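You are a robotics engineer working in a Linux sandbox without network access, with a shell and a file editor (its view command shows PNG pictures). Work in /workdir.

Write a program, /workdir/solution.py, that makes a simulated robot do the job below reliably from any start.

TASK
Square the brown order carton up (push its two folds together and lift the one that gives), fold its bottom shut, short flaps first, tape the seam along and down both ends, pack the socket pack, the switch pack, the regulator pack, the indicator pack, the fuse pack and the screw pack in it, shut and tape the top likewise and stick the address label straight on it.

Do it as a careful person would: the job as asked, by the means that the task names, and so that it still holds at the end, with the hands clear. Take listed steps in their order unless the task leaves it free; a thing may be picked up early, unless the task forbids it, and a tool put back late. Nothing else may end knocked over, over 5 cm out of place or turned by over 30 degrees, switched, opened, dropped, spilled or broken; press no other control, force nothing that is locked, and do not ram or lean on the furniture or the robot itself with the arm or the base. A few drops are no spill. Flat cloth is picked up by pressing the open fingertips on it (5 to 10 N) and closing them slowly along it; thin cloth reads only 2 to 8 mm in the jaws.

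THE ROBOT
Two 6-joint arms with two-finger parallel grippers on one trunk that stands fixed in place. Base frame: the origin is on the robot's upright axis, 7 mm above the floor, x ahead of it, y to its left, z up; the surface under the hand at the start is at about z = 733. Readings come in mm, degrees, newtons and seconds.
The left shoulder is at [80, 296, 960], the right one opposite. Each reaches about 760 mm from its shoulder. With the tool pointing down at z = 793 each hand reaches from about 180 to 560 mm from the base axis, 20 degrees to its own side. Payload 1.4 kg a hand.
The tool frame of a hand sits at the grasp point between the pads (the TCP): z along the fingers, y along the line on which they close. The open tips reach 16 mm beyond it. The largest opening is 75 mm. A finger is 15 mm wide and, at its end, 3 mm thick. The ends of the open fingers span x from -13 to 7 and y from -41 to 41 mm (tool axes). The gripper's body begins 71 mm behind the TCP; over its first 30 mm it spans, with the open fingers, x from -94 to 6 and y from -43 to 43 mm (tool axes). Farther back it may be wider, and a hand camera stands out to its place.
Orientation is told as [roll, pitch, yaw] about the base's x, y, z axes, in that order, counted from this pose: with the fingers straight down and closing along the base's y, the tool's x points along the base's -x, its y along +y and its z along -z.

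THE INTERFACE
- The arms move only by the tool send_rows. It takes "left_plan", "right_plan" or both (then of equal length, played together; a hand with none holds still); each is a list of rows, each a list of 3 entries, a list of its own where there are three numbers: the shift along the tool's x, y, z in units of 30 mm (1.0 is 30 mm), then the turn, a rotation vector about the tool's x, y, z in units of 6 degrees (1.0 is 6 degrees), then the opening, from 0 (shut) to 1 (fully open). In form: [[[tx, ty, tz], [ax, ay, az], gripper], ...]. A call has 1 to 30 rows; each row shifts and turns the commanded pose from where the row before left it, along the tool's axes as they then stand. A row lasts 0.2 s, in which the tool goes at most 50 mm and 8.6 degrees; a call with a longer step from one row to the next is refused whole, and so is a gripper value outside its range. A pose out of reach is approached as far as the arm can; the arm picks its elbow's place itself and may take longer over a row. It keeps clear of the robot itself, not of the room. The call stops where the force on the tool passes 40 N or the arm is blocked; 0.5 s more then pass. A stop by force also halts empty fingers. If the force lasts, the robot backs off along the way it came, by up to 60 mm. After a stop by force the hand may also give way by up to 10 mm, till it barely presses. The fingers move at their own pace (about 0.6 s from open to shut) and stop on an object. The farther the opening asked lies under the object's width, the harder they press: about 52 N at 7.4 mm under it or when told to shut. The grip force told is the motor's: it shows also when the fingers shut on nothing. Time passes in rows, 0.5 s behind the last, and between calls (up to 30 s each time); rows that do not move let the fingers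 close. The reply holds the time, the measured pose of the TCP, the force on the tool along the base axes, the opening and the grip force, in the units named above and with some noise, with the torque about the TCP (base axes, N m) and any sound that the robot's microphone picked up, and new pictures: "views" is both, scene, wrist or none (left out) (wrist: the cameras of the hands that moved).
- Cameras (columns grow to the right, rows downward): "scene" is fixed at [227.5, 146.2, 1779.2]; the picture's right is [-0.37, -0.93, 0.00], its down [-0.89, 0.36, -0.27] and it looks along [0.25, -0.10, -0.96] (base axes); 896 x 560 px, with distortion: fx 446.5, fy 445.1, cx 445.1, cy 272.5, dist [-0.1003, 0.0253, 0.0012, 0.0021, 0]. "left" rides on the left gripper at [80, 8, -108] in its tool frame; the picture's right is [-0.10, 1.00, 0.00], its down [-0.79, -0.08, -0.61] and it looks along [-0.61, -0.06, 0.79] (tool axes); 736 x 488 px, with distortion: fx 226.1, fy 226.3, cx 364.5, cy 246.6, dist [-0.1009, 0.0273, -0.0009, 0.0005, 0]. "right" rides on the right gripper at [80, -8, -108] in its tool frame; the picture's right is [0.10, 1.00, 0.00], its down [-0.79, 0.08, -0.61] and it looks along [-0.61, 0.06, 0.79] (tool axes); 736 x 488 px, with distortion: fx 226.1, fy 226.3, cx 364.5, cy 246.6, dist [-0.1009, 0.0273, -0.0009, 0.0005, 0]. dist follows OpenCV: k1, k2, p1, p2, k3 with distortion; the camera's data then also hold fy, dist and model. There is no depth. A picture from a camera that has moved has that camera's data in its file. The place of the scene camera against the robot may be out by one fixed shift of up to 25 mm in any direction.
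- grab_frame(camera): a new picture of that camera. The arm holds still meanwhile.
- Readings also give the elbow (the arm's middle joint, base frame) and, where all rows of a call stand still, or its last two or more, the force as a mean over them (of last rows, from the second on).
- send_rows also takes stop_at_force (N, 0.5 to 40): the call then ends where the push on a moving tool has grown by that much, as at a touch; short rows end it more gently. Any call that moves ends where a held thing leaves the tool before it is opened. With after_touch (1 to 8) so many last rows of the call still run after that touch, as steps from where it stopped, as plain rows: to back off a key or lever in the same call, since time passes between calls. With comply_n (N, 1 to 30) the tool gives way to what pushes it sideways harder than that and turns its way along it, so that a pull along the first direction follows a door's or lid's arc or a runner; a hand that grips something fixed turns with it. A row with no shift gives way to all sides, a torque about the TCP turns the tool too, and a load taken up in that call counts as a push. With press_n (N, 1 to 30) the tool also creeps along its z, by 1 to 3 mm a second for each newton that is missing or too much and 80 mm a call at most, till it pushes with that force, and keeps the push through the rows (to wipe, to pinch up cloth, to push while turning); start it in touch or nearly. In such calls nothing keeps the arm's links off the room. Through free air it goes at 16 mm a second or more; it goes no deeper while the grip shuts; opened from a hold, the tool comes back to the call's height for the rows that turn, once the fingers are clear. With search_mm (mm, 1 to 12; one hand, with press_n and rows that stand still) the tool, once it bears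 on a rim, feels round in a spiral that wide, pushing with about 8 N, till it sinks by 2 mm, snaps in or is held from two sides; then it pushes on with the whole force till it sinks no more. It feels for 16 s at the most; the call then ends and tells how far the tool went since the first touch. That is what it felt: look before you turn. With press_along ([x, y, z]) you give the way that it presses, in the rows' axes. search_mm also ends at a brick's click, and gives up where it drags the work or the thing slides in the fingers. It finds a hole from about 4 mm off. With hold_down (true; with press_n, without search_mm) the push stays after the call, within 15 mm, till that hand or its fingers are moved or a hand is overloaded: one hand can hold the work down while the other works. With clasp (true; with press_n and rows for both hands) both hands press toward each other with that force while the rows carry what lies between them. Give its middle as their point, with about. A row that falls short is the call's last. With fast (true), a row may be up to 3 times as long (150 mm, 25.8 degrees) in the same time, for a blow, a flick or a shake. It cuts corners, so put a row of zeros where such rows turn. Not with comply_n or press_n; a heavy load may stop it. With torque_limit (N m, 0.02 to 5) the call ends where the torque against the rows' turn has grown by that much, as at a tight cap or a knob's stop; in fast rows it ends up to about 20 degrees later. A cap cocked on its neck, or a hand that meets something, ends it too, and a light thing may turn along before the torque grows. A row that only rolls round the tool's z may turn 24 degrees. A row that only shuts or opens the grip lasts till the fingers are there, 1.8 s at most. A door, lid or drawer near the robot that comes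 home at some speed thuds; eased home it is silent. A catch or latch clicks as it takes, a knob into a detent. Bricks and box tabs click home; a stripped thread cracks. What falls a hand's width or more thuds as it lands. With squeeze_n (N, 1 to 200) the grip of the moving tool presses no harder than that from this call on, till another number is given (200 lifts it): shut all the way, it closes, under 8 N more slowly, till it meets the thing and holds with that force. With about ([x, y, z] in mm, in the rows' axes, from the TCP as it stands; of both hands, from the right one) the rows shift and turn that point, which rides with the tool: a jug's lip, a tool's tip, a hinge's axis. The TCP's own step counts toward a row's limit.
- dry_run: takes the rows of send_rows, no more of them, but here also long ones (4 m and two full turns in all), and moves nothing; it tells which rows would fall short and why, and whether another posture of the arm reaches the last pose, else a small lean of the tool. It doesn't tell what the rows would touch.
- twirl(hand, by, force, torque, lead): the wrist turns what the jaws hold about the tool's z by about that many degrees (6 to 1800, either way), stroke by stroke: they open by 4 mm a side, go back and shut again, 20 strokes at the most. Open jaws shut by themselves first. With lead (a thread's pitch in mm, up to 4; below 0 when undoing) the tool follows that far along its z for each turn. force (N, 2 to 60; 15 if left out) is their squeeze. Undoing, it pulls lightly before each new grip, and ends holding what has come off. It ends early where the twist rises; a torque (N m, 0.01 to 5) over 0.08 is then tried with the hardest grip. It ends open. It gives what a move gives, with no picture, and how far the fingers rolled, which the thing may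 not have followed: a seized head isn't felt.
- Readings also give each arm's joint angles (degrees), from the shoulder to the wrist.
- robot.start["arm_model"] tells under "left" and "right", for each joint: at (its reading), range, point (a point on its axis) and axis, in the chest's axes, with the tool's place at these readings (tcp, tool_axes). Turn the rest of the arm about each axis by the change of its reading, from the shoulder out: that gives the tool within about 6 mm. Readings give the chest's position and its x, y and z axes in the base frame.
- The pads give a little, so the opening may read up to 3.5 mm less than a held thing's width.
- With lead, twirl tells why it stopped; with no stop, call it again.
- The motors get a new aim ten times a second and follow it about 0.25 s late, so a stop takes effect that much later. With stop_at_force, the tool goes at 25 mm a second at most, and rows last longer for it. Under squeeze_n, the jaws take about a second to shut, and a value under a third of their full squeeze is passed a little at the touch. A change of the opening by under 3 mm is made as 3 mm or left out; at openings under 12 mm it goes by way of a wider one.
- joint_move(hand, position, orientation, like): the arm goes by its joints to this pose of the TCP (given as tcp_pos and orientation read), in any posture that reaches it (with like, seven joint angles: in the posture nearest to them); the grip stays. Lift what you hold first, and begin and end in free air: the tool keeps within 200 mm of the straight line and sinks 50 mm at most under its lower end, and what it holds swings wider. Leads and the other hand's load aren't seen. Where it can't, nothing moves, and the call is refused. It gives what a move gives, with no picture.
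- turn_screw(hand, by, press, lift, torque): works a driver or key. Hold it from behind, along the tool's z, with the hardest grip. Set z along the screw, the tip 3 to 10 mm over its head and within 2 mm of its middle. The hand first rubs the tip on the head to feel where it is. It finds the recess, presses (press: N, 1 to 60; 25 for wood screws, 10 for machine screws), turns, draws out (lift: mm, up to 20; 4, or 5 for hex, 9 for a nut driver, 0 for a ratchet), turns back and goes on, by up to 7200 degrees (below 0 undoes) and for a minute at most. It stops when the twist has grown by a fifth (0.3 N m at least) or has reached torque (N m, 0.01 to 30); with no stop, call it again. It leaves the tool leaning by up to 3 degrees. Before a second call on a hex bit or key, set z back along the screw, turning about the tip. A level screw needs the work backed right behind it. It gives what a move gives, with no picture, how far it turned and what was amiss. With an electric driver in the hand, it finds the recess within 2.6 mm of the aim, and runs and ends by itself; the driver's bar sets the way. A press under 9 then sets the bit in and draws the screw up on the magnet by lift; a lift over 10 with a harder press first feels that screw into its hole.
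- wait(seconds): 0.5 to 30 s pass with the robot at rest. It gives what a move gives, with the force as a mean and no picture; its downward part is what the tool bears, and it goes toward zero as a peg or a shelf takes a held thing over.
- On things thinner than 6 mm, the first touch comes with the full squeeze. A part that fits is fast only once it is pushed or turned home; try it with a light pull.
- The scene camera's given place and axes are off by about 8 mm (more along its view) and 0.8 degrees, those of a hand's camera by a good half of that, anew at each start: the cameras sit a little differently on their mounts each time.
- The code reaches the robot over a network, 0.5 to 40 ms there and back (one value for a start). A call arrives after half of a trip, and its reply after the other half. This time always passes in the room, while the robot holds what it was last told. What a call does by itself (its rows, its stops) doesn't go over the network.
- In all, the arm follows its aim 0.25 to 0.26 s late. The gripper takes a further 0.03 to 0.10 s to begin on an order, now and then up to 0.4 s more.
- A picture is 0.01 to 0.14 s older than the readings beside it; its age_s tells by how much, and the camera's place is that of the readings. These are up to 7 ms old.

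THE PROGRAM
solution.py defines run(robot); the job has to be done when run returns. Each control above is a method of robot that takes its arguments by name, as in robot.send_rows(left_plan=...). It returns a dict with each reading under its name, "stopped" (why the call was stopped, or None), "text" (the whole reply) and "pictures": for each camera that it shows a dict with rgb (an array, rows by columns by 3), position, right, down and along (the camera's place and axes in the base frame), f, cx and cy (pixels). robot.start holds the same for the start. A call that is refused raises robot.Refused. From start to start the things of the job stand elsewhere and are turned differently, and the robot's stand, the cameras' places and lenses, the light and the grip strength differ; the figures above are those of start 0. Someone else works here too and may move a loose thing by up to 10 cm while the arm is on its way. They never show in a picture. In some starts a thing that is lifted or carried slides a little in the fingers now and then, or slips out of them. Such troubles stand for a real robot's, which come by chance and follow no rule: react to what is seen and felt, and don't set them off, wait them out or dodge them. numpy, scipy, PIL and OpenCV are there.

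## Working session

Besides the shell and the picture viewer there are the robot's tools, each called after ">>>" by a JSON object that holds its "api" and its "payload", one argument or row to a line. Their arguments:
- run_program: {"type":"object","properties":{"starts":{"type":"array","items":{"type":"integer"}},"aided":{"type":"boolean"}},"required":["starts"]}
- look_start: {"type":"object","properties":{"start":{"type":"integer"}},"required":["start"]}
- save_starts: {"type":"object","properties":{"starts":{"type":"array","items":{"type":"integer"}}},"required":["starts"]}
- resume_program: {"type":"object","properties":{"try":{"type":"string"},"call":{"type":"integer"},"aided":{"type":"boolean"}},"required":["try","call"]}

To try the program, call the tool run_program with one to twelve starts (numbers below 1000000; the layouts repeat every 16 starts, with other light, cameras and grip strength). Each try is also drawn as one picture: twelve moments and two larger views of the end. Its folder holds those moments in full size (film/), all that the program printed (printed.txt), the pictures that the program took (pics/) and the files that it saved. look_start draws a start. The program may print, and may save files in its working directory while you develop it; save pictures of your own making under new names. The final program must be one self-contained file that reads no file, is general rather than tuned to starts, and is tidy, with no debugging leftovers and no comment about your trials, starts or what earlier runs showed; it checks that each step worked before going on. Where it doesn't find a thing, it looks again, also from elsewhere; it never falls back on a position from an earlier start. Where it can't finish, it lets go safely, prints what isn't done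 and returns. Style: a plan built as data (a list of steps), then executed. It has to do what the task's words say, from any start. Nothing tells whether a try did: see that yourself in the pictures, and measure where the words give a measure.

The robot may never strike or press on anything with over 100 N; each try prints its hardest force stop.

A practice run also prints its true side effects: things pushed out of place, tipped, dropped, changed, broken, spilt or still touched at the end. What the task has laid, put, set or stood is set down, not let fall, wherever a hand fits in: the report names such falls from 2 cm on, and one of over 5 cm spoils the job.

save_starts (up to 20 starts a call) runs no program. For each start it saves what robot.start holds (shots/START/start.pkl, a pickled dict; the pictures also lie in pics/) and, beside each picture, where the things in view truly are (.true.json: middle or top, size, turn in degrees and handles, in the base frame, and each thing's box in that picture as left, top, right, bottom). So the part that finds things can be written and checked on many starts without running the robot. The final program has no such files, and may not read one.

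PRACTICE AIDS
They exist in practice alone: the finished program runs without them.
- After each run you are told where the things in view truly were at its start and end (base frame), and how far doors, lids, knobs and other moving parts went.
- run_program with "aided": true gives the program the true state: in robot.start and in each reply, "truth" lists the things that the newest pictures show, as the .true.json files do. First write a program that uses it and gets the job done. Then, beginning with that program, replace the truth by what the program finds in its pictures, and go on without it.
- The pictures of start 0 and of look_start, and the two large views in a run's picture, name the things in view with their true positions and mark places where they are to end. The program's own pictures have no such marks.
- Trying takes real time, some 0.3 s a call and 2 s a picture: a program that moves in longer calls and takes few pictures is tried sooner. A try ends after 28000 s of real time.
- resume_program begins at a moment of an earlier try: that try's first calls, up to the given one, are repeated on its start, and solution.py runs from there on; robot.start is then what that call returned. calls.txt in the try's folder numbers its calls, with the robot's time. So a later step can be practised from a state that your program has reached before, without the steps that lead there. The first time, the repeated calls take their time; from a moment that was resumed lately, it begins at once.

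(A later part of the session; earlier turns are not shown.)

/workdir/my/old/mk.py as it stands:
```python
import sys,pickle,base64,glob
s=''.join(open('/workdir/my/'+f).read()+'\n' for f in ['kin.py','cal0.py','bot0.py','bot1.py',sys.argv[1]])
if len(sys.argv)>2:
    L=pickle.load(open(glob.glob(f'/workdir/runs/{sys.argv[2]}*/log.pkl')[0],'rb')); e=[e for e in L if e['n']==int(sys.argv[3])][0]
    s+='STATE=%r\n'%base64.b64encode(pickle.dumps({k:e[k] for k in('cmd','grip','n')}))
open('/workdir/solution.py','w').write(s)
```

```bash
cd /workdir; cat my/dev.py; cat my/mk.py; cat my/mock.py; cat my/an18.py; cat my/last.sh
```

```text
import builtins, pickle, base64, cv2, time
np.set_printoptions(precision=1,suppress=True,linewidth=200)
import resource; resource.setrlimit(resource.RLIMIT_CPU,(600,600))
_out=open('out.txt','w')
def print(*a): builtins.print(*a,file=_out,flush=True)
class Halt(Exception): pass
class Spy:
    abort=True
    def __init__(s,robot): s.robot=robot; s.n=0; s.log=[]; s.start=robot.start; s.Refused=robot.Refused; s.rig=None; s.T={}; s.last=robot.start
    def __getattr__(s,name):
        def call(**kw):
            r=getattr(s.robot,name)(**kw); s.n+=1; s.last=r
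            extra=[l for l in r['text'].split('\n') if l and not l.startswith(('time','left_','right_','chest','truth','pictures','stops so far')) and 'joints allow' not in l and len(l)<400]
            if extra and name!='grab_frame': print('  >>',s.n,extra)
            for t in r.get('truth') or []: s.T[t['name']]=t
            s.log.append(dict(n=s.n,r={k:v for k,v in r.items() if k!='text'},arms=s.rig and {h:{k:(dict(v.__dict__) if k=='goal' else v) for k,v in a.__dict__.items()} for h,a in s.rig.arm.items()}))
            if r.get('stopped') and s.abort: raise Halt()
            return r
        return call
class Dev(Rig):
    def setcal(s,st):
        if STATE: return
        for h,a in s.arm.items():
            c=CAL[st,h]; a.offset,a.sag,a.base,a.mount=[np.array(c[k]) for k in('off','sag','base','mount')]; a.rest()
    def show(s,tag,hs=HANDS):
        for h in ([hs] if isinstance(hs,str) else hs):
            a=s.arm[h]; g=a.goal
            print(s.robot.n,tag,h[0],a.point(g.at),'err',a.point(g.at)-g.point,rotvec(a.R@g.R.T),'F',np.array(s.reply[h+'_contact_force']),'q',a.q.round().astype(int),'g',a.width)
    def pic(s,c='scene'): return s.robot.grab_frame(camera=c)['pictures'][c]
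    def truth(s,*keys):
        for t in s.robot.last.get('truth',[]):
            if any(k in t['name'] for k in keys): print('   T',t['name'].replace('brown order carton','c'),*[f'{k} {t[k]}' for k in('centre','yaw','tilt','now','handles') if k in t and (k!='handles' or 'gun' in t['name'])])
    def angles(s):
        T=s.robot.last.get('truth',[])
        print('   A',s.robot.n,' '.join(''.join(w[0] for w in t['name'].split()[3:])+'=%d'%round(t['now']) for t in sorted(T,key=lambda t:t['name'][::-1]) if 'now' in t and abs(t['now'])>1.5 and 'back wall' not in t['name']),[(t['centre'],t['yaw'],t['tilt']) for t in T if t['name']=='brown order carton'])
    def jway(s,h,q,**k): return Way(*s.arm[h].place(np.array(q,float)),**k)
STATE=None
def run(robot):
    spy=Spy(robot)
    if STATE:
        st=pickle.loads(base64.b64decode(STATE)); spy.n=st['n']
        if 'left_tcp_pos' not in spy.start: spy.start=st['reading']
        off=max(np.abs(np.array(spy.start[h+k])-st['reading'][h+k]).max() for h in HANDS for k in('_tcp_pos','_grip_width'))
        if off>4: print('DIVERGED',off,spy.start.get('stopped')); return
    for t in robot.start.get('truth') or []: spy.T[t['name']]=t
    b=spy.rig=Dev(spy)
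    if STATE:
        for h,a in b.arm.items():
            g=a.goal; a.__dict__.update(st['arms'][h]); g.__dict__.update(a.goal); a.goal=g; a.read(spy.start)
    try: main(b)
    except Halt: print('HALT')
    finally: pickle.dump(spy.log,open('log.pkl','wb'))

def carton(b):
    b.pic(); t=b.robot.T['brown order carton']; return vec(*t['centre'])-2*EZ,rot(EZ,t['yaw'])
def cs(a): return math.cos(math.radians(a)),math.sin(math.radians(a))
def autocal(b): b.setcal({489:10}.get(int(b.robot.T['brown order carton']['centre'][0]),2 if b.robot.T['brown order carton']['yaw']<-92 else 5))
def box(b,z=734,sign=1):
    if 'Mock' in str(b.robot.robot): return vec(424,-24,734),rot(EZ,30)
    if 'brown order carton' not in b.robot.T: b.pic()
    t=b.robot.T['brown order carton']; B=rot(EZ,t['yaw']+90)
    return vec(*t['centre'][:2],z)+sign*76.75*B[:,0],B
def aim(az,pitch,roll=0):
    e=vec(*cs(az),0); c,s=cs(pitch); return tool(e*c-EZ*s,-e*s-EZ*c)@rot(EZ,roll)
import sys,pickle,base64,glob
s=''.join(open('/workdir/my/'+f).read()+'\n' for f in ['kin.py','cal0.py','core.py','dev.py',sys.argv[1]])
if len(sys.argv)>2:
    L=pickle.load(open(glob.glob(f'/workdir/runs/{sys.argv[2]}*/log.pkl')[0],'rb')); n=int(sys.argv[3]); e=[e for e in L if e['n']==n][0]
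    rd=[x['r'] for x in L if x['n']<=n and 'left_tcp_pos' in x['r']][-1]
    s+='STATE=%r\n'%base64.b64encode(pickle.dumps(dict(n=n,arms=e['arms'],reading={k:v for k,v in rd.items() if k not in('pictures','truth')})))
open('/workdir/solution.py','w').write(s)
import subprocess
if subprocess.run('timeout 100 python3 /workdir/my/mock.py 2>&1 | tail -25; exit ${PIPESTATUS[0]}',shell=True,executable='bash').returncode: open('/workdir/solution.py','w').write('def run(robot): pass\n'); print('MOCK FAILED')
"""Run /workdir/solution.py against a kinematic mock: catches crashes, limits, body and hand-hand clearance."""
import sys,os,pickle,glob,runpy,resource
sys.path.insert(0,'/workdir/my'); from kin import *
os.makedirs('/tmp/mock',exist_ok=True); os.chdir('/tmp/mock')
def spheres(h,q):
    p,R,(sh,el,j4,w)=fk(h,q,True); a=math.radians(-SIDE[h]*q[0]); n=vec(-math.sin(a),math.cos(a),0); x0=np.cross(n,unit(w-j4))
    T=[(0,0,10,6),(-12,0,-15,17),(-25,0,-45,30),(-25,20,-80,28),(-25,-20,-80,28),(-68,20,-80,28),(-68,-20,-80,28),(-44,0,-125,33),(80,8*SIDE[h],-108,20),(40,0,-115,8)]
    return np.array([[*(p+R@t[:3]),t[3]] for t in T]+[[*w,33],[*(w-60*x0),38],[*j4,42]]+[[*(j4+(el-j4)*t),38] for t in(.25,.5,.75,1)]+[[*(el+(sh-el)*t),55] for t in(0,.2,.4,.6,.8)])
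def body(S):
    d=np.linalg.norm(np.maximum(0,np.stack([S[:,0]-125,abs(S[:,1])-405,np.maximum(700-S[:,2],S[:,2]-870)],-1)),axis=-1)
    return (d-S[:,3]-25).min()
class Mock:
    class Refused(Exception): pass
    def __init__(s,start):
        s.start=start; s.r=dict(start); s.n=0; s.pose={h:(np.array(start[h+'_tcp_pos']),from_rpy(start[h+'_orientation'])) for h in SIDE}
    def send_rows(s,**k):
        s.n+=1; worst=[999,999,999]
        for i in range(max(len(k.get(h+'_plan',[])) for h in SIDE)):
            for h in SIDE:
                if h+'_plan' not in k: continue
                t,a,g=k[h+'_plan'][i]; p,R=s.pose[h]
                if np.linalg.norm(t)*30>50 or np.linalg.norm(a)*6>8.6: raise s.Refused(f'{h} row {i} too long {t} {a}')
                s.pose[h]=p+R@t*30,R@from_rotvec(np.array(a)*6); s.r[h+'_grip_width']=g*75
            S={h:spheres(h,ik(h,*s.pose[h])[0]) for h in SIDE}; A,B=S.values()
            if G.get('GUNIN'): p,R=s.pose['right']; B=np.vstack([B]+[[*(p+R@G['Rg'].T@(vec(*g[:3])-(35,0,-8))),g[3]] for g in((-45,0,0,18),(-10,0,0,18),(105,5,0,35),(145,5,0,35),(105,45,0,35),(145,45,0,35),(190,-15,-15,18),(234,-32,-15,16),(234,-32,15,16))])
            worst=np.minimum(worst,[min(body(A),body(B)),(np.linalg.norm(A[:,None,:3]-B[:,:3],axis=-1)-A[:,3:]-B[:,3]).min(),999])
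        if min(worst)<8: G['print']('  mock call',s.n,'body %d hands %d'%tuple(worst[:2]))
        for h in SIDE: s.r[h+'_tcp_pos']=s.pose[h][0].tolist(); s.r[h+'_orientation']=to_rpy(s.pose[h][1]).tolist()
        return s.wait()
    def dry_run(s,**k): return s.wait()
    def wait(s,**k): return dict(s.r,stopped=None,text='')
    def grab_frame(s,camera): return dict(s.wait(),pictures={camera:None})
if __name__=='__main__':
    G=runpy.run_path('/workdir/solution.py'); G=G['run'].__globals__
    st=pickle.load(open('/workdir/shots/10/start.pkl','rb'))
    if G['STATE']:
        import base64; S=pickle.loads(base64.b64decode(G['STATE'])); st={**st,**S['reading']}
    m=Mock(st)
    if G['STATE']: m.pose={h:S['arms'][h]['sent'] for h in SIDE}
    try: G['run'](m)
    finally: os.system("grep -E 'mock|!' out.txt | head -20")
from kin import *
from mock import spheres,body
exec(open('core.py').read())
np.set_printoptions(precision=1,suppress=True,linewidth=200)
rng=np.random.default_rng(1); h='right'
SIG=np.r_[[1,2,2,5,2,2],[.1,.1,.3,.3],[8,8,8,1,1],[5,5,5,.4,.4,.4]]
CR=np.array([[.1,1,0],[-.79,.08,-.61],[-.61,.06,.79]]); CP=vec(80,-8,-108)
def place(q,x):
    p,R=fk(h,q+x[:6]+np.r_[0,x[6:10],0]*gravity(h,q)); f=vec(60,-300,900); B=from_rotvec(np.r_[x[13:15],0]); return f+x[10:13]+B@(p-f),B@R
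LM=np.array([[320,180,745],[570,180,745],[320,-170,745],[570,-170,745],[450,0,745],[500,-260,780],[500,280,760],[500,-430,800]],float)
def pix(q,x):
    p,R=place(q,x); X=(LM-p-R@(CP+x[15:18]))@R@from_rotvec(x[18:21])@CR.T; u=X[:,:2]/np.maximum(X[:,2:],1); r2=(u*u).sum(1,keepdims=True)
    return 226*u*(1-.1*r2+.027*r2*r2)
def jac(f): f0=f(0*SIG); return np.array([(f(np.eye(21)[i]*SIG*.01)-f0).ravel()*100 for i in range(21)]).T
C=[]
while len(C)<500:
    q=rng.uniform([-35,-25,50,-70,20,-108],[70,60,150,80,160,108]); S=spheres(h,q)
    if (S[:13,2]-S[:13,3]).min()<860 or (S[:,0]+S[:,3]).max()>590 or (S[:,1]+S[:,3]).max()>-15 or (S[:,1]-S[:,3]).min()<-570 or body(S[:15])<15 or np.hypot(*(S[:13,:2]-(60,-300)).T).min()<190: continue
    u=pix(q,0*SIG); ok=(abs(u[:,0])<340)&(abs(u[:,1])<225)&~((u[:,1]>-35)&(abs(u[:,0])<170))
    if ok[:5].sum()<4: continue
    J=jac(lambda x:pix(q,x)[ok]); N=J[:,:6]/SIG[:6]*.08
    C.append((q,J.T@np.linalg.solve(N@N.T+.36*np.eye(len(J)),J)))
WQ=[[3,24,88,1,45,-5],[45,-4,107,3,92,-28],[82,16,105,-14,137,-45],[-3,48,131,-66,39,91],[5,53,70,81,33,92],[41,10,117,1,89,0],[-15,46,144,-75,109,94],[10,40,100,45,80,0],[0,70,60,0,90,0],[30,50,80,50,90,-60]]
W=sum((lambda J:J.T@J)(jac(lambda x:place(vec(*q),x)[0])) for q in WQ)/len(WQ)
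cost=lambda I:np.trace(np.linalg.solve(I,W))
for n in(8,12,16):
    sel=[]
    for it in range(4*n):
        if len(sel)==n: sel.pop(0)
        I=np.eye(21)+sum(C[i][1] for i in sel); sel.append(min((i for i in range(len(C)) if i not in sel),key=lambda i:cost(I+C[i][1])))
    Q=sorted([C[i][0] for i in sel],key=lambda q:q[5])
    print(n,cost(np.eye(21)+sum(C[i][1] for i in sel))**.5)
    if n==12:
        print([q.round().astype(int).tolist() for q in Q])
        for a,b in zip(Q,Q[1:]):
            S=np.array([spheres(h,a+(b-a)*t) for t in np.linspace(0,1,15)]); print(vec((S[:,:13,2]-S[:,:13,3]).min(),(S[...,0]+S[...,3]).max(),(S[...,1]+S[...,3]).max(),min(body(s[:15]) for s in S)))
#!/bin/bash
# usage: last.sh [cam] [cols] [width] [crop]
P=$(ls /workdir/runs | tail -1 | cut -d_ -f1)
for D in /workdir/runs/${P}_start${S:-*}; do echo $D; cut -c1-${W:-200} $D/out.txt | tail -${N:-60}; grep -A12 Traceback $D/printed.txt | tail -8; done
[ -n "$1" ] && python3 /workdir/my/mont.py /workdir/my/m.png ${2:-3} ${3:-600} $4 $(ls /workdir/runs/${P}_start${S:-*}/pics/*.png | grep -E "$1" | grep -v /000_)
exit 0
```

```bash
cd /workdir/my; for f in e8 e10 e12 e21 e22 e25; do echo "#### $f"; cat $f.py; done
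```

```text
#### e8
def clasp_way(hand,M,C,f=0,gap=0,beta=38,up=28,t=24):
    s=SIDE[hand]; X,Y,Z=C.T; c,n=cs(t); e=Y*c-Z*n; cb,sb=cs(beta)
    return Way(M-s*(113.5+gap)*X+up*Z,tool(s*X*cb+e*sb,-e),(5,0,15),.8,s*f*X)
def main(b):
    autocal(b)
    b.swing(left=b.jway('left',[-10,0,90,60,90,0]),right=b.jway('right',[-10,0,90,60,90,0]))
    th=lambda:180-b.robot.T['brown order carton back wall']['now']
    O,C=carton(b); W=lambda *a:O+C@vec(*a); X,Y,Z=C.T
    E=(0,13,15); R=b.arm['right']
    L=lambda x,z,f=0,lean=36:Way(W(x,0,z),rot(Y,-lean)@tool(C@vec(0,.1,-1),-Y),TIP,0,f*X-EZ*(1+.1*f)*(z<3))
    Rr=lambda x,z,f=0,x0=-110,lean=20,out=.1:Way(W(x,0,z),rot(Y,lean)@tool(C@vec(0,out,-1),-Y),E,20/75,-f*unit(W(x,0,z)-W(x0,0,4)))
    b.swing(left=L(-125,80),right=Rr(272,80))
    b.move(20,left=L(-121,2),right=Rr(269,7))
    b.move(5,left=L(-119,2,5),right=Rr(262,7,5)); b.show('push'); b.pic(); O=O-X*5
    b.move(8,right=Rr(255,70,5)); b.angles()
    span=lambda:np.linalg.norm(b.arm['left'].point()-b.arm['right'].point(E))
    for f in range(9,28,3):
        b.move(5,left=L(-113,2,f),right=Rr(255,70,f)); print(f,round(span(),1),th())
        if span()<340: return
        if th()>10: break
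    else: return
    for a,dx,lz in ((35,0,2),(55,0,2),(65,10,14),(80,40,14),(95,70,14)):
        c,s=cs(a); f=min(8,2/s)
        b.move(8,left=L(-115+dx+(lz-2)*c/s,lz,f),right=Rr(110+dx+150*c,150*s+2,f,dx-110,20+(a-35)*.5,.2)); b.angles()
    b.show(a); b.pic()
    M=W(dx,0,78.5); w=clasp_way('right',M,C); w=w.but(R=rot(Y,10)@w.R,shift=X*5)
    b.move(8,4,left=L(-115+dx,14,0),right=w.but(EZ*18)); b.angles()
    b.move(8,4,right=[w,clasp_way('right',M,C)]); b.angles()
    b.move(left=[L(-135+dx,60,0),clasp_way('left',M,C,gap=20)]); b.angles()
    b.move(5,left=clasp_way('left',M,C)); b.angles(); b.pic()
    K=lambda M,a,f=6,gap=0:{h:clasp_way(h,M,rot(-X,a)@C,f,gap) for h in HANDS}
    b.move(**K(M,0)); b.angles(); b.show('clasp')
    b.move(10,**K(M+EZ*85,0)); b.angles(); b.pic()
    M=vec(430,10,M[2]); C=rot(EZ,-90); X=C[:,0]
    for a in(30,60,90): b.move(10,4,**K(M+EZ*85,a)); b.angles()
    b.show('turned'); b.pic()
    b.move(6,**K(M+EZ*48,90)); b.angles(); b.move(**K(M+EZ*48,90,0)); b.move(6,**K(M+EZ*48,90,0,30)); b.pic(); b.angles()
#### e10
def clasp_way(hand,M,C,f=0,gap=0,beta=38,up=28,t=24):
    s=SIDE[hand]; X,Y,Z=C.T; c,n=cs(t); e=Y*c-Z*n; cb,sb=cs(beta)
    return Way(M-s*(113.5+gap)*X+up*Z,tool(s*X*cb+e*sb,-e),(5,0,15),.8,s*f*X)
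def main(b):
    O,C=carton(b); O[2]=734; W=lambda *a:O+C@vec(*a); X,Y,Z=C.T
    R=b.arm['right']; L=b.arm['left']
    b.move(right=R.goal.but(force=-4*EZ-X),left=L.goal.but(force=NOTHING))
    b.move(10,left=[L.goal.but(-25*X+4*EZ),L.goal.but(-60*X+80*EZ),L.goal.but(-140*X+130*EZ)]); b.angles()
    A=lambda a,n:R.goal.but(point=W(110+150*cs(a)[0],0,150*cs(a)[1]+6),force=-n*EZ)
    for a,n in((105,4),(115,3),(125,3),(135,2.5),(142,2.5),(125,1.5),(110,1),(95,0)):
        b.move(8,right=A(a,n)); b.angles()
    b.move(right=R.goal.but(EZ*50)); O,C=carton(b); b.angles(); X,Y,Z=C.T
    if abs(b.robot.T['brown order carton back wall']['now']-90)>12: return
    M=W(0,0,78.5)
    K=lambda M,a,f=6,gap=0:{h:clasp_way(h,M,rot(-X,a)@C,f,gap) for h in HANDS}
    b.move(**K(M+EZ*90,0,0,50)); b.move(**K(M,0,0,50)); b.move(8,**K(M,0,0,-2)); b.angles()
    b.move(**K(M,0)); b.angles(); b.show('clasp')
    b.move(10,**K(M+EZ*85,0)); b.angles(); b.pic()
    M=vec(430,10,M[2]); C=rot(EZ,-90); X=C[:,0]
    for a in(30,60,90): b.move(10,4,**K(M+EZ*85,a)); b.angles()
    b.show('turned'); b.pic()
    b.move(6,**K(M+EZ*48,90)); b.angles(); b.move(**K(M+EZ*48,90,0)); b.move(6,**K(M+EZ*48,90,0,30)); b.pic(); b.angles()
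#### e12
def clasp_way(hand,M,C,f=0,gap=0,beta=12,up=0,t=10,g=.7):
    s=SIDE[hand]; X,Y,Z=C.T; c,n=cs(t); e=Y*c-Z*n; cb,sb=cs(beta)
    return Way(M-s*(113.5+gap)*X+up*Z,tool(s*X*cb+e*sb,-e),(5,0,15),g,s*f*X)
def main(b):
    K=lambda M,a,f=7,gap=0:{h:clasp_way(h,M,rot(-X,a)@C,f,gap) for h in HANDS}
    O,C=carton(b); X=C[:,0]; M=O+78.5*EZ
    b.swing(**K(M+EZ*120,0,0,40))
    b.move(**K(M,0,0,30)); b.move(8,**K(M,0,0,-2)); b.move(**K(M,0)); b.show('clasp')
    H=lambda a:734+78.5*cs(a)[0]+128.5*cs(a)[1]
    b.move(10,**K(M+EZ*20,0)); b.angles()
    M0=M; C=rot(EZ,-90); X=C[:,0]
    for a in(10,20,35,50,70,90):
        M=M0+(vec(430,0,0)-M0)*a/90; M[2]=H(a)+18
        b.move(10,4,**K(M,a)); b.angles()
    b.show('turned'); b.pic()
    b.move(5,**K(M-EZ*18,90)); b.angles(); b.move(**K(M-EZ*18,90,0)); b.move(8,**K(M-EZ*18,90,0,30)); b.pic(); b.angles()
#### e21
def main(b):
    O,B=vec(414.1,5.9,734),rot(EZ,15); V,U,_=B.T
    def S(a,f=0,off=0,r=55):
        c,s=cs(a); cb,sb=cs(30+.27*a); out={}
        for h in HANDS:
            u=SIDE[h]*U; n=u*c+EZ*s
            out[h]=Way(O+111.75*u+178*EZ+r*(EZ*c-u*s)+(5+off)*n,tool(-u*cb-EZ*sb+.15*V,u),TIP,0,-f*n)
        return out
    b.move(**S(60)); b.move(10,**S(80,1)); b.move(10,**S(105,2.5)); b.move(10,**S(130,3.5)); b.move(10,**S(150,4)); b.angles(); b.show('over')
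    b.robot.wait(seconds=25); b.move(10,**S(120,1)); b.move(10,**S(90)); b.move(10,**S(60)); b.angles()
    def P(O,yaw,half,z,az,a=0,f=0,off=0,r=0,pitch=30):
        c,s=cs(a); out={}
        for h,k in zip(HANDS,az):
            u=SIDE[h]*rot(EZ,yaw)@EY; n=u*c+EZ*s
            out[h]=Way(O+half*u+z*EZ+r*(EZ*c-u*s)+(5+off)*n,aim(k,pitch),TIP,0,-f*n)
        return out
    Y=lambda y,z=160,**k:P(O+vec(10,-30,0)*(y-15)/15,y,111.75,z,(-75,75+y*.3),pitch=12,**k)
    b.move(**Y(15,215,off=20)); b.move(**Y(15,off=20)); b.move(8,**Y(15)); b.move(**Y(15,f=3))
    b.move(8,4,**Y(30,f=3)); b.move(**Y(30)); b.move(**Y(30,off=25)); b.move(**Y(30,240,off=35)); b.angles()
    O,B=box(b); V,U,_=B.T; yaw=rotvec(B)[2]; print(O,yaw)
    S=lambda a,f=0,off=0:P(O,yaw-90,76.75,181.5,(-90,40+a*.3),a,f,off,58,30+.1*a)
    b.move(left=[S(0,0,30)['left'].but(150*U)],right=[S(0,0,30)['right'].but(-150*U)]); b.angles()
    b.move(**S(0,0,25)); b.angles(); b.move(8,**S(0)); b.angles()
    for a,f in((12,5),(30,5.5),(50,5.5),(70,5.5),(88,6)):
        b.move(8,**S(a,f)); print(a,f); b.angles()
        if a in(30,88): b.show(a)
    b.robot.wait(seconds=20)
    for a,f in((70,2),(50,0),(35,0)): b.move(8,**S(a,f))
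    b.move(**S(40,0,40)); b.pic(); b.angles(); O,B=box(b); U=B[:,1]
    Hd=lambda z,g,f,u=60:Way(O+u*U+(185+z)*EZ,aim(yaw-90,40),(5,0,15),g,-f*EZ)
    b.move(left=Hd(85,1,0)); b.swing(right=b.jway('right',[0,10,90,60,90,0]))
    for z,g,f in((35,1,0),(22,.8,4),(10,.7,8),(0,.65,13)):
        b.move(6,left=Hd(z,g,f)); b.angles()
    b.show('hold','left'); b.pic('left')
    A=b.arm['right']
    def G(H,yaw,rev,up=0,grip=None,gx=45):
        R=rot(EZ,yaw); return Way(H+R@vec(gx,0,-5)+up*EZ,R@rot(EY,-15*rev)@rot(EZ,180*rev)@DOWN,grip=grip)
    H=vec(495,-304,763); w=G(H,2,0,gx=30)
    b.swing(right=w.but(vec(-10,0,70),R=rot(EY,-15)@w.R,grip=.8)); b.move(20,right=w); b.jaws(right=0)
    A.load=(4.5,vec(-85,15,0)); H=vec(410,-390,763)
    b.move(15,right=[G(vec(460,-304,763),2,0,40,gx=30),G(H,58,0,40,gx=30)]); b.move(8,right=G(H,58,0,gx=30)); A.load=(0,NOTHING); b.jaws(2,right=0); b.jaws(right=.8)
    b.move(right=G(H,58,0,70,gx=30)); b.swing(right=G(H,58,1,70,gx=35)); b.pic('right'); b.show('rev','right'); b.truth('gun')
    b.move(15,right=G(H,58,1,gx=35)); b.jaws(right=0); b.pic('right'); b.truth('gun'); b.show('got','right'); A.load=(4.5,vec(78,-15,20))
    b.move(15,right=G(H,58,1,100,gx=35)); b.pic('right'); b.truth('gun'); b.show('up','right')
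#### e22
def main(b):
    O,B=vec(424.1,-18.8,734),rot(EZ,29); V,U,_=B.T; yaw=29
    def W(h,a,f=0,off=0,r=60):
        c,s=cs(a); v=SIDE[h]*V; n=v*c+EZ*s
        return Way(O+76.75*v+181.5*EZ+r*(EZ*c-v*s)+(5+off)*n,aim(-90 if h=='left' else 40+a*.3,30+.1*a),TIP,0,-f*n)
    def got(h):
        d=b.arm[h].point()-O-181.5*EZ; return math.degrees(math.atan2(76.75-SIDE[h]*d@V,d[2]))+4.8
    f=dict(left=5,right=5); a=10
    for i in range(16):
        b.move(5,**{h:W(h,a,f[h]) for h in HANDS}); lag={h:a-got(h) for h in HANDS}; print(a,vec(*f.values()),vec(*lag.values())); b.angles()
        if a>=88: break
        f={h:min(12,max(2,f[h]+.2*lag[h])) for h in HANDS}
        if max(lag.values())<7: a=min(88,a+10)
    for k in(8,12): b.move(5,**{h:W(h,90,k) for h in HANDS}); b.angles()
    b.show('shut'); b.pic('left')
    b.robot.wait(seconds=20)
    for a,f in((90,4),(70,1),(50,0),(35,0)): b.move(8,**{h:W(h,a,f) for h in HANDS})
    b.move(**{h:W(h,40,0,40) for h in HANDS}); b.pic(); b.angles(); O,B=box(b); U=B[:,1]
    Hd=lambda z,g,f,u=60:Way(O+u*U+(185+z)*EZ,aim(yaw-90,40),(5,0,15),g,-f*EZ)
    b.swing(right=b.jway('right',[0,10,90,60,90,0])); b.move(left=Hd(85,1,0))
    for z,g,f in((35,1,0),(22,.8,4),(10,.7,8),(0,.65,13)):
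        b.move(6,left=Hd(z,g,f)); b.angles()
    b.show('hold','left'); b.pic('left')
    A=b.arm['right']
    def G(H,yaw,rev,up=0,grip=None,gx=45):
        R=rot(EZ,yaw); return Way(H+R@vec(gx,0,-5)+up*EZ,R@rot(EY,-15*rev)@rot(EZ,180*rev)@DOWN,grip=grip)
    H=vec(495,-304,763); w=G(H,2,0,gx=30)
    b.swing(right=w.but(vec(-10,0,70),R=rot(EY,-15)@w.R,grip=.8)); b.move(20,right=w); b.jaws(right=0)
    A.load=(4.5,vec(-85,15,0)); H=vec(410,-390,763)
    b.move(15,right=[G(vec(460,-304,763),2,0,40,gx=30),G(H,58,0,40,gx=30)]); b.move(8,right=G(H,58,0,gx=30)); A.load=(0,NOTHING); b.jaws(2,right=0); b.jaws(right=.8)
    b.move(right=G(H,58,0,70,gx=30)); b.swing(right=G(H,58,1,70,gx=35)); 
    b.move(15,right=G(H,58,1,gx=35)); b.jaws(right=0);  A.load=(4.5,vec(78,-15,20))
    b.move(15,right=G(H,58,1,100,gx=35)); b.pic('right'); b.truth('gun'); b.show('up','right')
#### e25
O,B=vec(430,-25,734),rot(EZ,46); V,U,_=B.T
Rg=rot(EY,-15)@rot(EZ,180)@DOWN; AT=Rg.T@vec(234-35,-31,8)
def GW(u,z,tau,fu=0,fz=0):
    X=-EZ*cs(tau)[0]-U*cs(tau)[1]; N=np.cross(EZ,U)
    return Way(O+u*U+(185+z)*EZ,np.column_stack([X,np.cross(N,X),N])@Rg,AT,None,fu*U+fz*EZ)
def rep(b,tag=''):
    a=b.arm['right']; T=b.robot.T; print(b.robot.n,tag,B.T@(a.point(AT)-O)-185*EZ,'F',B.T@b.reply['right_contact_force'],[T[k]['now'] for k in T if k.endswith(('front bottom flap','back bottom flap'))],T['brown order carton']['centre'] if 'brown order carton' in T else '')
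def G(H,yaw,rev,up=0,grip=None,gx=35):
    R=rot(EZ,yaw); return Way(H+R@vec(gx,0,-5)+up*EZ,R@rot(EY,-15*rev)@rot(EZ,180*rev)@DOWN,grip=grip)
def fetch(b):
    A=b.arm['right']
    H=vec(495,-304,763); w=G(H,2,0,gx=30)
    b.swing(right=w.but(vec(-10,0,70),R=rot(EY,-15)@w.R,grip=.8))
    b.move(20,right=w); b.jaws(right=0)
    A.load=(4.5,vec(-85,15,0)); H=vec(410,-390,763)
    b.move(15,right=[G(vec(460,-304,763),2,0,40,gx=30),G(H,58,0,40,gx=30)]); b.move(8,right=G(H,58,0,gx=30)); A.load=(0,NOTHING); b.jaws(2,right=0); b.jaws(right=.8)
    b.move(right=G(H,58,0,70,gx=30)); b.swing(right=G(H,58,1,70))
    b.move(15,right=G(H,58,1)); b.jaws(right=0); A.load=(4.5,vec(78,-15,20))
    b.move(15,right=G(H,58,1,100)); b.pic('right'); b.truth('gun'); b.show('up','right')
def main(b):
    global O,B,V,U,GUNIN
    def Y(y,z=160,off=0,f=0):
        return {h:Way(vec(425.5,-21.5,734)+vec(4.5,-3.5,0)*(y>30)+(81.75+off)*v+z*EZ,aim(k,15),TIP,0,-f*v) for h,k in zip(HANDS,(-95,50)) for v in [SIDE[h]*rot(EZ,y)@EX]}
    b.move(**Y(29,230,30)); b.move(**Y(29,160,20)); b.move(6,**Y(29)); b.move(**Y(29,f=3)); b.move(6,3,**Y(46,f=3)); b.move(**Y(46)); b.move(**Y(46,off=25)); b.move(**Y(46,260,off=35)); b.angles()
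    if 'Mock' not in str(b.robot.robot): O,B=box(b); V,U,_=B.T; O=O-3*U
    print(O,rotvec(B))
    Hd=lambda z,g,f,u=70:Way(O+u*U+(185+z)*EZ,aim(-44,35),(5,0,15),g,-f*EZ)
    b.swing(right=b.jway('right',[0,10,90,60,90,0])); b.move(left=Hd(85,1,0))
    b.move(6,left=[Hd(*k) for k in((35,1,0),(22,.8,4),(10,.7,8),(0,.65,13))]); b.angles()
    fetch(b); GUNIN=1
    b.swing(25,4,right=b.jway('right',[-30,10,90,10,60,0])); b.swing(25,4,right=GW(-200,0,-12)); b.move(15,right=[GW(-170,-50,-12),GW(-135,-50,-12)])
    def go(*ws):
        for w in ws: b.move(4,2,right=GW(*w)); rep(b,w)
    go((-126.5,-50,-12,1),(-126.5,-50,-12,2),(-126.5,-50,-12,3),(-126.5,-30,-12,3,1),(-126.5,-12,-12,2,1),(-126.5,-2,-12,1.5,0),(-124,5,-12,1,-1),(-120,11,-12,.5,-2),(-113,13,-12,.3,-4),(-100,13,-12,.3,-6),(-90,13,-12,.3,-6))
    go(*[(-90+i*10,13,-12+i*5,.3,-6) for i in range(1,7)])
    L=b.arm['left']; Hs=lambda z,f=0,u=40:Way(O+u*U+60*V+(187+z)*EZ,aim(-102,30),(5,0,15),0,-f*EZ)
    b.move(10,left=[L.goal.but(force=NOTHING),L.goal.but(25*EZ+20*U,force=NOTHING,grip=0)]); rep(b,'left off'); b.pic('left')
    b.move(10,left=[Hs(25,0,70),Hs(15),Hs(0),Hs(0,12)]); rep(b,'left side')
    go((0,13,28,.3,-6),(40,13,42,.3,-6),(80,13,52,.3,-6),(105,13,55,.3,-4),(113,13,55,0,-2),(122,9,56,-.3,-1),(126.5,0,57,-1,-.5),(126.5,-15,58,-2,-.5),(126.5,-35,58,-3,-.5),(126.5,-50,58,-3,-.5))
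    b.pic(); b.pic('left')
    go((126.5,-50,52,-2),(126.5,-50,46,-2),(126.5,-50,40,-2),(130,-50,40),(145,-50,40),(165,-40,40)); b.pic(); b.pic('left')
```

```bash
cd /workdir/my; for f in e29 e30 e31 cam an4 an6; do echo "#### $f"; cat $f.py; done; sed -i "s#open('core.py')#open('/workdir/my/core.py')#" an18.py; time python3 an18.py
```

```text
#### e29
O,B=vec(431,-26,734),rot(EZ,46.5); V,U,_=B.T
Rg=rot(EY,-15)@rot(EZ,180)@DOWN; AT=Rg.T@vec(234-35,-31,1)
def GW(u,z,tau,fu=0,fz=0,v=0):
    X=-EZ*cs(tau)[0]-U*cs(tau)[1]; N=np.cross(EZ,U)
    return Way(O+u*U+(185+z)*EZ+v*V,np.column_stack([X,np.cross(N,X),N])@Rg,AT,None,fu*U+fz*EZ)
def regun(b):
    global AT
    if 'Mock' in str(b.robot.robot): return
    b.pic('right'); a=b.arm['right']; d=Rg@a.R.T@(vec(*b.robot.T['red tape gun']['centre'])-a.p); print('gun centre in hand',d)
    AT=Rg.T@(d+vec(141,-50.5,-7))
GUNIN=1
def main(b):
    at=lambda:B.T@(b.arm['right'].point(AT)-O)-185*EZ
    def rep(tag):
        T=b.robot.T; print(b.robot.n,np.array(tag[:3]).round().astype(int),at(),[T[k]['now'] for k in T if k.endswith(('front bottom flap','back bottom flap'))],T['brown order carton']['centre'] if 'brown order carton' in T else '')
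    L=b.arm['left']; mock='Mock' in str(b.robot.robot)
    def go(*ws):
        for w in ws: b.move(5,2,right=GW(*w)); rep(w)
    def roll(ws):
        v=0
        for u,z,t,fu,fz in ws:
            a=at()
            if not mock:
                v=float(np.clip(v-.5*a[0],-10,10))
                if abs(fu)>abs(fz): u=float(np.clip(a[1],u-8,u+8))
                else: z=float(np.clip(a[2],z-10,z+10))
            go((u,z,t,fu,fz,v))
            if not mock and np.abs(at()-(0,u,z)).max()>25: raise Halt()
    H=lambda u,z,g,f:Way(O+u*U+(187+z)*EZ,aim(46.5-90,37),(5,0,15),g,-f*EZ)
    b.pic(); b.angles(); b.move(8,left=[H(65,0,.65,8),H(65,22,.8,4),H(65,35,1,0),H(65,85,1,0)]); b.angles()
    for w in((85,1,0),(35,1,0),(22,.8,4),(10,.7,8),(0,.65,14)): b.move(8,left=H(20,*w)); b.angles(); b.show('h','left')
    if not mock: O[:]=box(b)[0]+(vec(431,-26,0)-vec(375,-80,0)-76.75*V); print(O)
    b.swing(25,4,right=b.jway('right',[-30,10,90,10,60,0])); b.swing(25,4,right=GW(-200,0,5)); regun(b); b.pic()
    b.move(10,right=GW(-140,-45,12))
    go((-126.5,-45,12,1)); roll([(-126.5,z,12,4.5,0) for z in (-45,-35,-25,-15,-10)]); go((-126.5,-10,12,0),(-129,8,12),(-118,19,12),(-96,18,12),(-96,13,12,0,-1))
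    roll([(u,13,12+(u+96)*.05,0,-5) for u in range(-96,-20,6)]); b.pic('left'); b.pic()
    Hs=lambda z,f=0,u=40:Way(O+u*U+60*V+(187+z)*EZ,aim(-102,30),(5,0,15),0,-f*EZ)
    b.move(10,left=[L.goal.but(force=NOTHING),L.goal.but(25*EZ+50*U,force=NOTHING,grip=0)])
    b.move(10,left=[Hs(25,0,70),Hs(15),Hs(0),Hs(0,12)])
    roll([(u,13,16+(u+20)*.21,0,-5) for u in range(-15,100,6)]); go((100,13,42),(118,20,42),(132,8,42),(132,-14,42),(126.5,-14,42,-1)); roll([(126.5,z,42,-4.5,0) for z in range(-14,-60,-6)])
    b.pic(); b.pic('left')
    go((126.5,-56,42),(129,-56,36),(134,-56,30),(140,-56,25),(150,-56,20),(166,-40,20),(166,0,20),(166,40,20),(120,60,15)); b.pic(); b.pic('left')
    b.move(right=GW(-150,80,0),left=[Hs(0),Hs(30)]); b.move(left=Way(O+180*U+60*V+230*EZ,aim(-60,20))); b.swing(left=Way(O+190*U+210*EZ,aim(-45,40)),right=b.jway('right',[-30,10,90,10,60,0])); b.pic('left'); b.pic()
#### e30
def main(b):
    b.setcal(10); A=b.arm['right']
    C=vec(525,-463,809.5); D=vec(*cs(-35),0); E=C-57*D
    def lab(tag):
        b.show(tag,'right')
        for t in b.robot.last.get('truth',[]):
            if 'label' in t['name']: print('    ',{k:v for k,v in t.items() if k not in('box','name')},A.R.T@(vec(*t['centre'])-A.p))
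    R=aim(-35,20,90)
    W=lambda d,z,g=None,R=R:Way(E+d*D+z*EZ,R,TIP,g)
    b.swing(right=W(-50,60,.4),left=b.jway('left',[-20,10,90,80,90,0])); b.pic('right')
    b.move(10,right=W(-25,0)); b.pic('right'); lab('before')
    b.move(5,right=W(17,0)); b.pic('right'); lab('at')
    b.jaws(right=0); b.pic('right'); lab('shut')
    for d,z in((17,5),(15,15),(10,25),(0,35),(-15,50),(-30,70),(-30,110)): b.move(4,right=W(d,z)); lab((d,z))
    b.pic('right'); b.pic()
    D2=vec(*cs(45),0); E2=vec(440,-120,746)
    W2=lambda d,z,g=None,p=30:Way(E2+d*D2+z*EZ,aim(45,p,90),TIP,g)
    b.swing(right=W2(0,130),left=Way(vec(420,20,800),aim(-50,45),TIP,1)); b.pic('right'); lab('over'); b.pic('left')
    for z in(90,70,55,40,25,15,8): b.move(5,right=W2(0,z)); lab(z)
    b.pic('left'); b.pic('right'); b.robot.abort=False
    b.jaws(right=.15); lab('open')
    for d in(-10,-25,-50): b.move(4,right=W2(d,8-d*.3)); lab(d)
    b.pic('right'); b.pic('left'); b.move(right=W2(-60,120)); b.pic(); lab('end')
#### e31
def main(b):
    A=b.arm['right']; b.robot.abort=False
    def lab(tag):
        print(b.robot.n,tag,b.reply['right_contact_force'],[(t['centre'],t['yaw'],t['tilt'],t['foot_top_z']) for t in b.robot.last.get('truth',[]) if t['name'] in('address label','brown order carton')])
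    D2=vec(*cs(45),0); E2=vec(440,-120,746); S=vec(4,-5,0)
    W2=lambda d,z,g=None,p=30:Way(E2+d*D2+z*EZ,aim(45,p,90),TIP,g)
    P=lambda d,z,f=0:Way(E2+S+d*D2+z*EZ,aim(-60,50),(5,0,15),0,-f*EZ)
    b.pic('right'); lab('start')
    b.move(15,left=P(70,30)); b.move(6,left=[P(70,1),P(70,1,5)]); lab('pressed'); b.move(6,left=[P(70,1),P(70,15),P(45,15),P(45,1),P(45,1,8)]); lab('pressed'); b.pic('right'); b.pic('left')
    b.jaws(right=.15); lab('open')
    for d in(-5,-10,-15,-20,-30,-40,-60): b.move(4,right=W2(d,8)); lab(d); b.show('','right')
    b.pic('right'); b.pic('left'); b.move(right=W2(-90,40))
    for d in(25,5,-10,88):
        b.move(6,left=[b.arm['left'].goal.but(force=NOTHING),b.arm['left'].goal.but(20*EZ,force=NOTHING),P(d,20),P(d,1),P(d,1,5)]); lab(d)
    b.move(left=[P(88,1),P(88,60)]); b.pic('right'); b.pic('left'); lab('end')
#### cam
import numpy as np, cv2, json, pickle
def camK(p):
    return np.array([[p['f'],0,p['cx']],[0,p.get('fy',p['f']),p['cy']],[0,0,1.]]), np.array(p.get('dist',[0]*5),float)
def camR(p): return np.array([p['right'],p['down'],p['along']],float)
def project(p,P):
    P=np.asarray(P,float); X=(P-np.array(p['position']))@camR(p).T
    z=np.maximum(X[...,2],1e-3); x=X[...,0]/z; y=X[...,1]/z
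    k1,k2,p1,p2,k3=p['dist']; r2=x*x+y*y; s=1+k1*r2+k2*r2*r2+k3*r2**3
    xd=x*s+2*p1*x*y+p2*(r2+2*x*x); yd=y*s+p1*(r2+2*y*y)+2*p2*x*y
    return np.stack([p['f']*xd+p['cx'],p['fy']*yd+p['cy']],-1)
def ortho(p,z,x0=100,x1=1000,y0=-750,y1=750,res=2):
    xs=np.arange(x1,x0,-res); ys=np.arange(y1,y0,-res)
    X,Y=np.meshgrid(xs,ys,indexing='ij')
    uv=project(p,np.stack([X,Y,np.full_like(X,z,dtype=float)],-1)).astype(np.float32)
    return cv2.remap(p['rgb'],uv[...,0],uv[...,1],cv2.INTER_LINEAR)
def truth(i):
    T={}
    for c in ['scene','right','left']:
        for t in json.load(open(f'/workdir/shots/{i}/pics/000_{c}.true.json'))['things']: T[t['name']]=t
    return T
def start(i): return pickle.load(open(f'/workdir/shots/{i}/start.pkl','rb'))
def plane(p,O,U,V,u0,u1,v0,v1,k=3,grid=20):
    us=np.arange(u0,u1,1/k); vs=np.arange(v1,v0,-1/k)
    A,B=np.meshgrid(us,vs)
    uv=project(p,O+A[...,None]*U+B[...,None]*V).astype(np.float32)
    im=cv2.remap(p['rgb'],uv[...,0],uv[...,1],cv2.INTER_CUBIC); im=(255*(im/255)**.75).astype(np.uint8); g=im.copy()
    for u in range(-(-u0//grid)*grid,u1,grid):
        cv2.line(g,(int((u-u0)*k),0),(int((u-u0)*k),5000),(0,255,255),1); cv2.putText(im,str(u),(int((u-u0)*k)+1,10),0,.35,(0,0,255))
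    for v in range(-(-v0//grid)*grid,v1,grid):
        cv2.line(g,(0,int((v1-v)*k)),(5000,int((v1-v)*k)),(0,255,255),1); cv2.putText(im,str(v),(0,int((v1-v)*k)-1),0,.35,(0,0,255))
    return cv2.addWeighted(im,.8,g,.2,0)
def stack(rows,f='/workdir/my/m.png'):
    from PIL import Image
    def hs(r):
        h=max(i.shape[0] for i in r); return np.hstack([np.pad(i,((0,h-i.shape[0]),(0,2),(0,0))) for i in r])
    R=[hs(r) for r in rows]; w=max(r.shape[1] for r in R)
    Image.fromarray(np.vstack([np.pad(r,((0,2),(0,w-r.shape[1]),(0,0))) for r in R])).save(f)
#### an4
from an1 import *
from scipy.ndimage import map_coordinates
def balance(rgb):
    f=rgb.astype(np.float32); s=f[::4,::4].reshape(-1,3); s=s[(s.max(1)<245)&(s.min(1)>25)]
    l=np.log(s); l-=l.mean(1,keepdims=True); m=np.median(l,0)
    return f/np.exp(m)
def prep(p):
    f=cv2.GaussianBlur(balance(p['rgb']),(0,0),.6); hsv=cv2.cvtColor(f/255,cv2.COLOR_RGB2HSV); h=(hsv[...,0]+40)%360-40; s=hsv[...,1]; v=hsv[...,2]
    p['f3']=f
    p['cls']={'carton':(h>20)&(h<45)&(s>.22)&(v>.2),'socket pack':(h>95)&(h<145)&(s>.3),'regulator pack':(h>12)&(h<35)&(s>.45),'fuse pack':(h>38)&(h<60)&(s>.45),'indicator pack':(h>-20)&(h<12)&(s>.38)}
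    p['dark']=v<.27
def safe_project(p,X):
    uv=project(p,X); C=(X-p['position'])@camR(p).T
    ok=(C[:,2]>20)&(np.hypot(C[:,0],C[:,1])<2.0*C[:,2]); H,W=p['rgb'].shape[:2]
    return uv,ok&(uv[:,0]>4)&(uv[:,1]>4)&(uv[:,0]<W-5)&(uv[:,1]<H-5)
def seg(a,b,inside,step=6):
    n=max(2,int(np.linalg.norm(b-a)/step)); t=(np.arange(n)+.5)/n*.86+.07
    return a+t[:,None]*(b-a),np.tile(unit(b-a),(n,1)),np.tile(inside,(n,1))
def model(p,T):
    out=[]
    c=T['brown order carton']; a=T['brown order carton back wall']['centre']; R=rot(EZ,c['yaw']); O=np.array(c['centre']); O[2]=c['foot_top_z'][0]
    W=lambda *x:O+R@vec(*x)
    for a,b in [((45,128.5,12.5),(258,128.5,12.5)),((45,-128.5,12.5),(258,-128.5,12.5)),((260,-128,12.5),(260,128,12.5)),((-110,-125,7),(-110,125,7)),((-108,128.5,3.5),(35,128.5,3.5)),((-108,-128.5,3.5),(35,-128.5,3.5))]:
        a,b=W(*a),W(*b); o=np.cross(b-a,EZ); o*=np.sign(o@(a-O))
        if o@(p['position']-a)<0: out.append(('carton',)+seg(a,b,O,12))
    for n in ['socket pack','regulator pack','fuse pack','indicator pack']:
        X=corners(T[n]); uv,ok=safe_project(p,X)
        if not ok.all(): continue
        h=cv2.convexHull(uv.astype(np.float32),returnPoints=False).ravel()
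        for i,j in zip(h,np.roll(h,1)): out.append((n,)+seg(X[i],X[j],X.mean(0),8))
    return out
def match(p,T,rad):
    o=[]
    for n,X,D,I in model(p,T):
        uv,ok=safe_project(p,X); d=project(p,X+D)-uv; N=np.stack([-d[:,1],d[:,0]],1); N/=np.linalg.norm(N,axis=1)[:,None]
        N*=np.sign(((uv-project(p,X+(I-X)*.05))*N).sum(1))[:,None]
        t=np.arange(-rad-5,rad+5.1,.5); S=(uv[:,None]+t[None,:,None]*N[:,None]).astype(np.float32)
        g=lambda im:cv2.remap(im.astype(np.float32),S[...,0],S[...,1],cv2.INTER_LINEAR,borderMode=cv2.BORDER_REPLICATE)
        m=g(p['cls'][n]); f=g(p['f3'])
        for i in np.where(ok)[0]:
            sc=np.convolve(m[i],np.r_[-np.ones(8),0,np.ones(8)]/8,'same')[10:-10]-abs(t[10:-10])*.002; k=sc.argmax()
            if sc[k]<.8: continue
            k+=10; a=f[i,k-7:k-4].mean(0); b=f[i,k+5:k+8].mean(0)
            if b.max()<75 or (b.max()-b.min())/b.max()>.25: continue
            dd=a-b*(a@b)/(b@b); w=np.clip((f[i,k-5:k+6]-b)@dd/((a-b)@dd),0,1)
            e=t[k-5]-.25+w.sum()*.5
            o.append(np.r_[X[i],uv[i]+e*N[i],N[i]])
    return np.array(o).reshape(-1,7)
def res(p,M): return ((project(p,M[:,:3])-M[:,3:5])*M[:,5:]).sum(1)
def modelcam(e,c,p,x):
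    q=np.delete(e['last'][c+'_joint angles'],2); t0,R0=fk(c,q); t1,R1=fk(c,q+x[:6]); R=R1@from_rotvec(x[9:12])@R0.T
    d=dict(p); d['position']=t1+R1@(R0.T@(p['position']-t0)+x[6:9])
    for k in('right','down','along'): d[k]=R@p[k]
    return d
if __name__=='__main__':
  L=pickle.load(open(sys.argv[1],'rb')); T={}
  for e in L:
    for t in e['r'].get('truth',[]): T[t['name']]=t
  OUT=[]
  for c in('left','right'):
    E=[(e,e['r']['pictures'][c]) for e in L if 'taken' in e['r'] and c in e['r']['pictures']]
    for e,p in E: prep(p)
    x=np.zeros(12); sig=np.r_[[2]*6,[5]*3,[.6]*3]
    for rad in (30,20,12,6,4):
        Ms=[match(modelcam(e,c,p,x),T,rad) for e,p in E]
        s=least_squares(lambda x:np.concatenate([res(modelcam(e,c,p,x),M) for (e,p),M in zip(E,Ms)]+[x/sig]),x,loss='soft_l1',f_scale=rad/6,x_scale=sig,max_nfev=60); x=s.x
    print(c,'joint',x[:6].round(2),'mount',x[6:],'med',np.median(abs(s.fun)))
    for e,p in E:
        p1=modelcam(e,c,p,x); y=np.zeros(6)
        for rad in (6,3):
            M=match(moved(p1,y),T,rad)
            if len(M)<60: break
            s=least_squares(lambda y:np.r_[res(moved(p1,y),M),y/[10,10,10,2,2,2]],y,loss='soft_l1',f_scale=.5); y=s.x
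        else:
            tcp=np.array(e['last'][c+'_tcp_pos']); p2=moved(p1,y); D=camR(p2).T@camR(p)
            print(e['n'],len(M),'resid',y[:3],y[3:].round(2),np.median(abs(s.fun)).round(2),'total rot',rotvec(D),'tcp',p2['position']+D@(tcp-p['position'])-tcp,np.delete(e['last'][c+'_joint angles'],2))
            OUT.append((c,{k:v for k,v in e.items() if k!='r'},{k:v for k,v in p.items() if k not in('rgb','f3','cls','dark')},M))
  pickle.dump(OUT,open(sys.argv[2],'wb'))
#### an6
from an5 import *
GR={'off':[3]*6,'mount':[10]*3+[.6]*3,'base':[8,8,8,1,1,0],'f':[3,2,2],'sag':[0,.3,.3,1,1,0],'play':[0,.5,0,.5,.5,0],'dir':[.5]*6,'gain':[1]*6,'quad':[1]*6}
for st in (10,2,5):
  O=pickle.load(open(f'm{st}.pkl','rb'))
  for c in('left','right'):
    E=[o for o in O if o[0]==c]
    Q=[np.delete(e['last'][c+'_joint angles'],2) for _,e,p,M in E]
    G=[grav(c,q) for q in Q]
    DQ=[np.sign(ik(c,*e['cmd'][c])[0]-q) for (_,e,p,M),q in zip(E,Q)]
    for names in sys.argv[1:]:
      names=['off','mount']+names.split(',')
      sig=np.concatenate([GR[n] for n in names])+1e-3
      def un(x):
        d={n:np.zeros(len(v)) for n,v in GR.items()}; k=0
        for n in names: d[n]=x[k:k+len(GR[n])]; k+=len(GR[n])
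        return d
      def f(x):
        o=[]; u=un(x)
        for (_,e,p,M),g,dq,q in zip(E,G,DQ,Q):
            qq=np.radians(q-[20,15,100,55,85,0])
            y=np.r_[u['off']+u['sag']*g+u['play']*np.tanh(g/.05)+u['dir']*dq+u['gain']*qq+u['quad']*qq**2,u['mount']]
            d=modelcam(e,c,p,y); d['f']+=u['f'][0]; d['fy']+=u['f'][0]; d['cx']+=u['f'][1]; d['cy']+=u['f'][2]
            b=u['base']; d=moved(d,np.r_[b[:3]+(from_rotvec(b[3:])-np.eye(3))@(d['position']-[60,300*SIDE[c],900]),b[3:]])
            o.append(res(d,M))
        return np.concatenate(o+[x/sig])
      x,r,sd=gn(f,np.zeros(len(sig)),7,npri=len(sig))
      with np.printoptions(precision=2): print(st,c,np.median(abs(r)).round(3),*[f'{n} {un(x)[n]}' for n in names])
8 1.4944727818236754
12 1.2299536974949765
[[44, -15, 137, 49, 116, -108], [23, 30, 87, 55, 52, -107], [-19, 40, 78, 67, 26, -78], [0, 5, 64, 47, 90, -76], [-34, -12, 142, -5, 22, -67], [-23, 9, 137, -21, 48, -63], [21, 30, 83, 39, 51, 13], [-23, 31, 112, 73, 64, 33], [52, -16, 136, 17, 110, 49], [12, 16, 149, -34, 43, 58], [4, 36, 91, 79, 55, 77], [4, 30, 101, -8, 24, 91]]
[888.1 533.8 -34.4  83.8]
[871.  579.3 -34.8 243.6]
[ 871.   568.6 -245.1  269.4]
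[ 929.9  544.4 -226.8  183.1]
[ 877.6  491.6 -226.8  176.1]
[871.3 555.7 -15.3 176.1]
[857.  559.3 -15.3 118.3]
[844.3 451.2 -34.9  57.6]
[861.9 408.  -30.5  52.4]
[840.1 524.3 -73.1  67.5]
[889.8 577.7 -82.  207.6]
16 1.085611081237207
real	0m21.475s
user	0m21.635s
sys	0m0.024s
```

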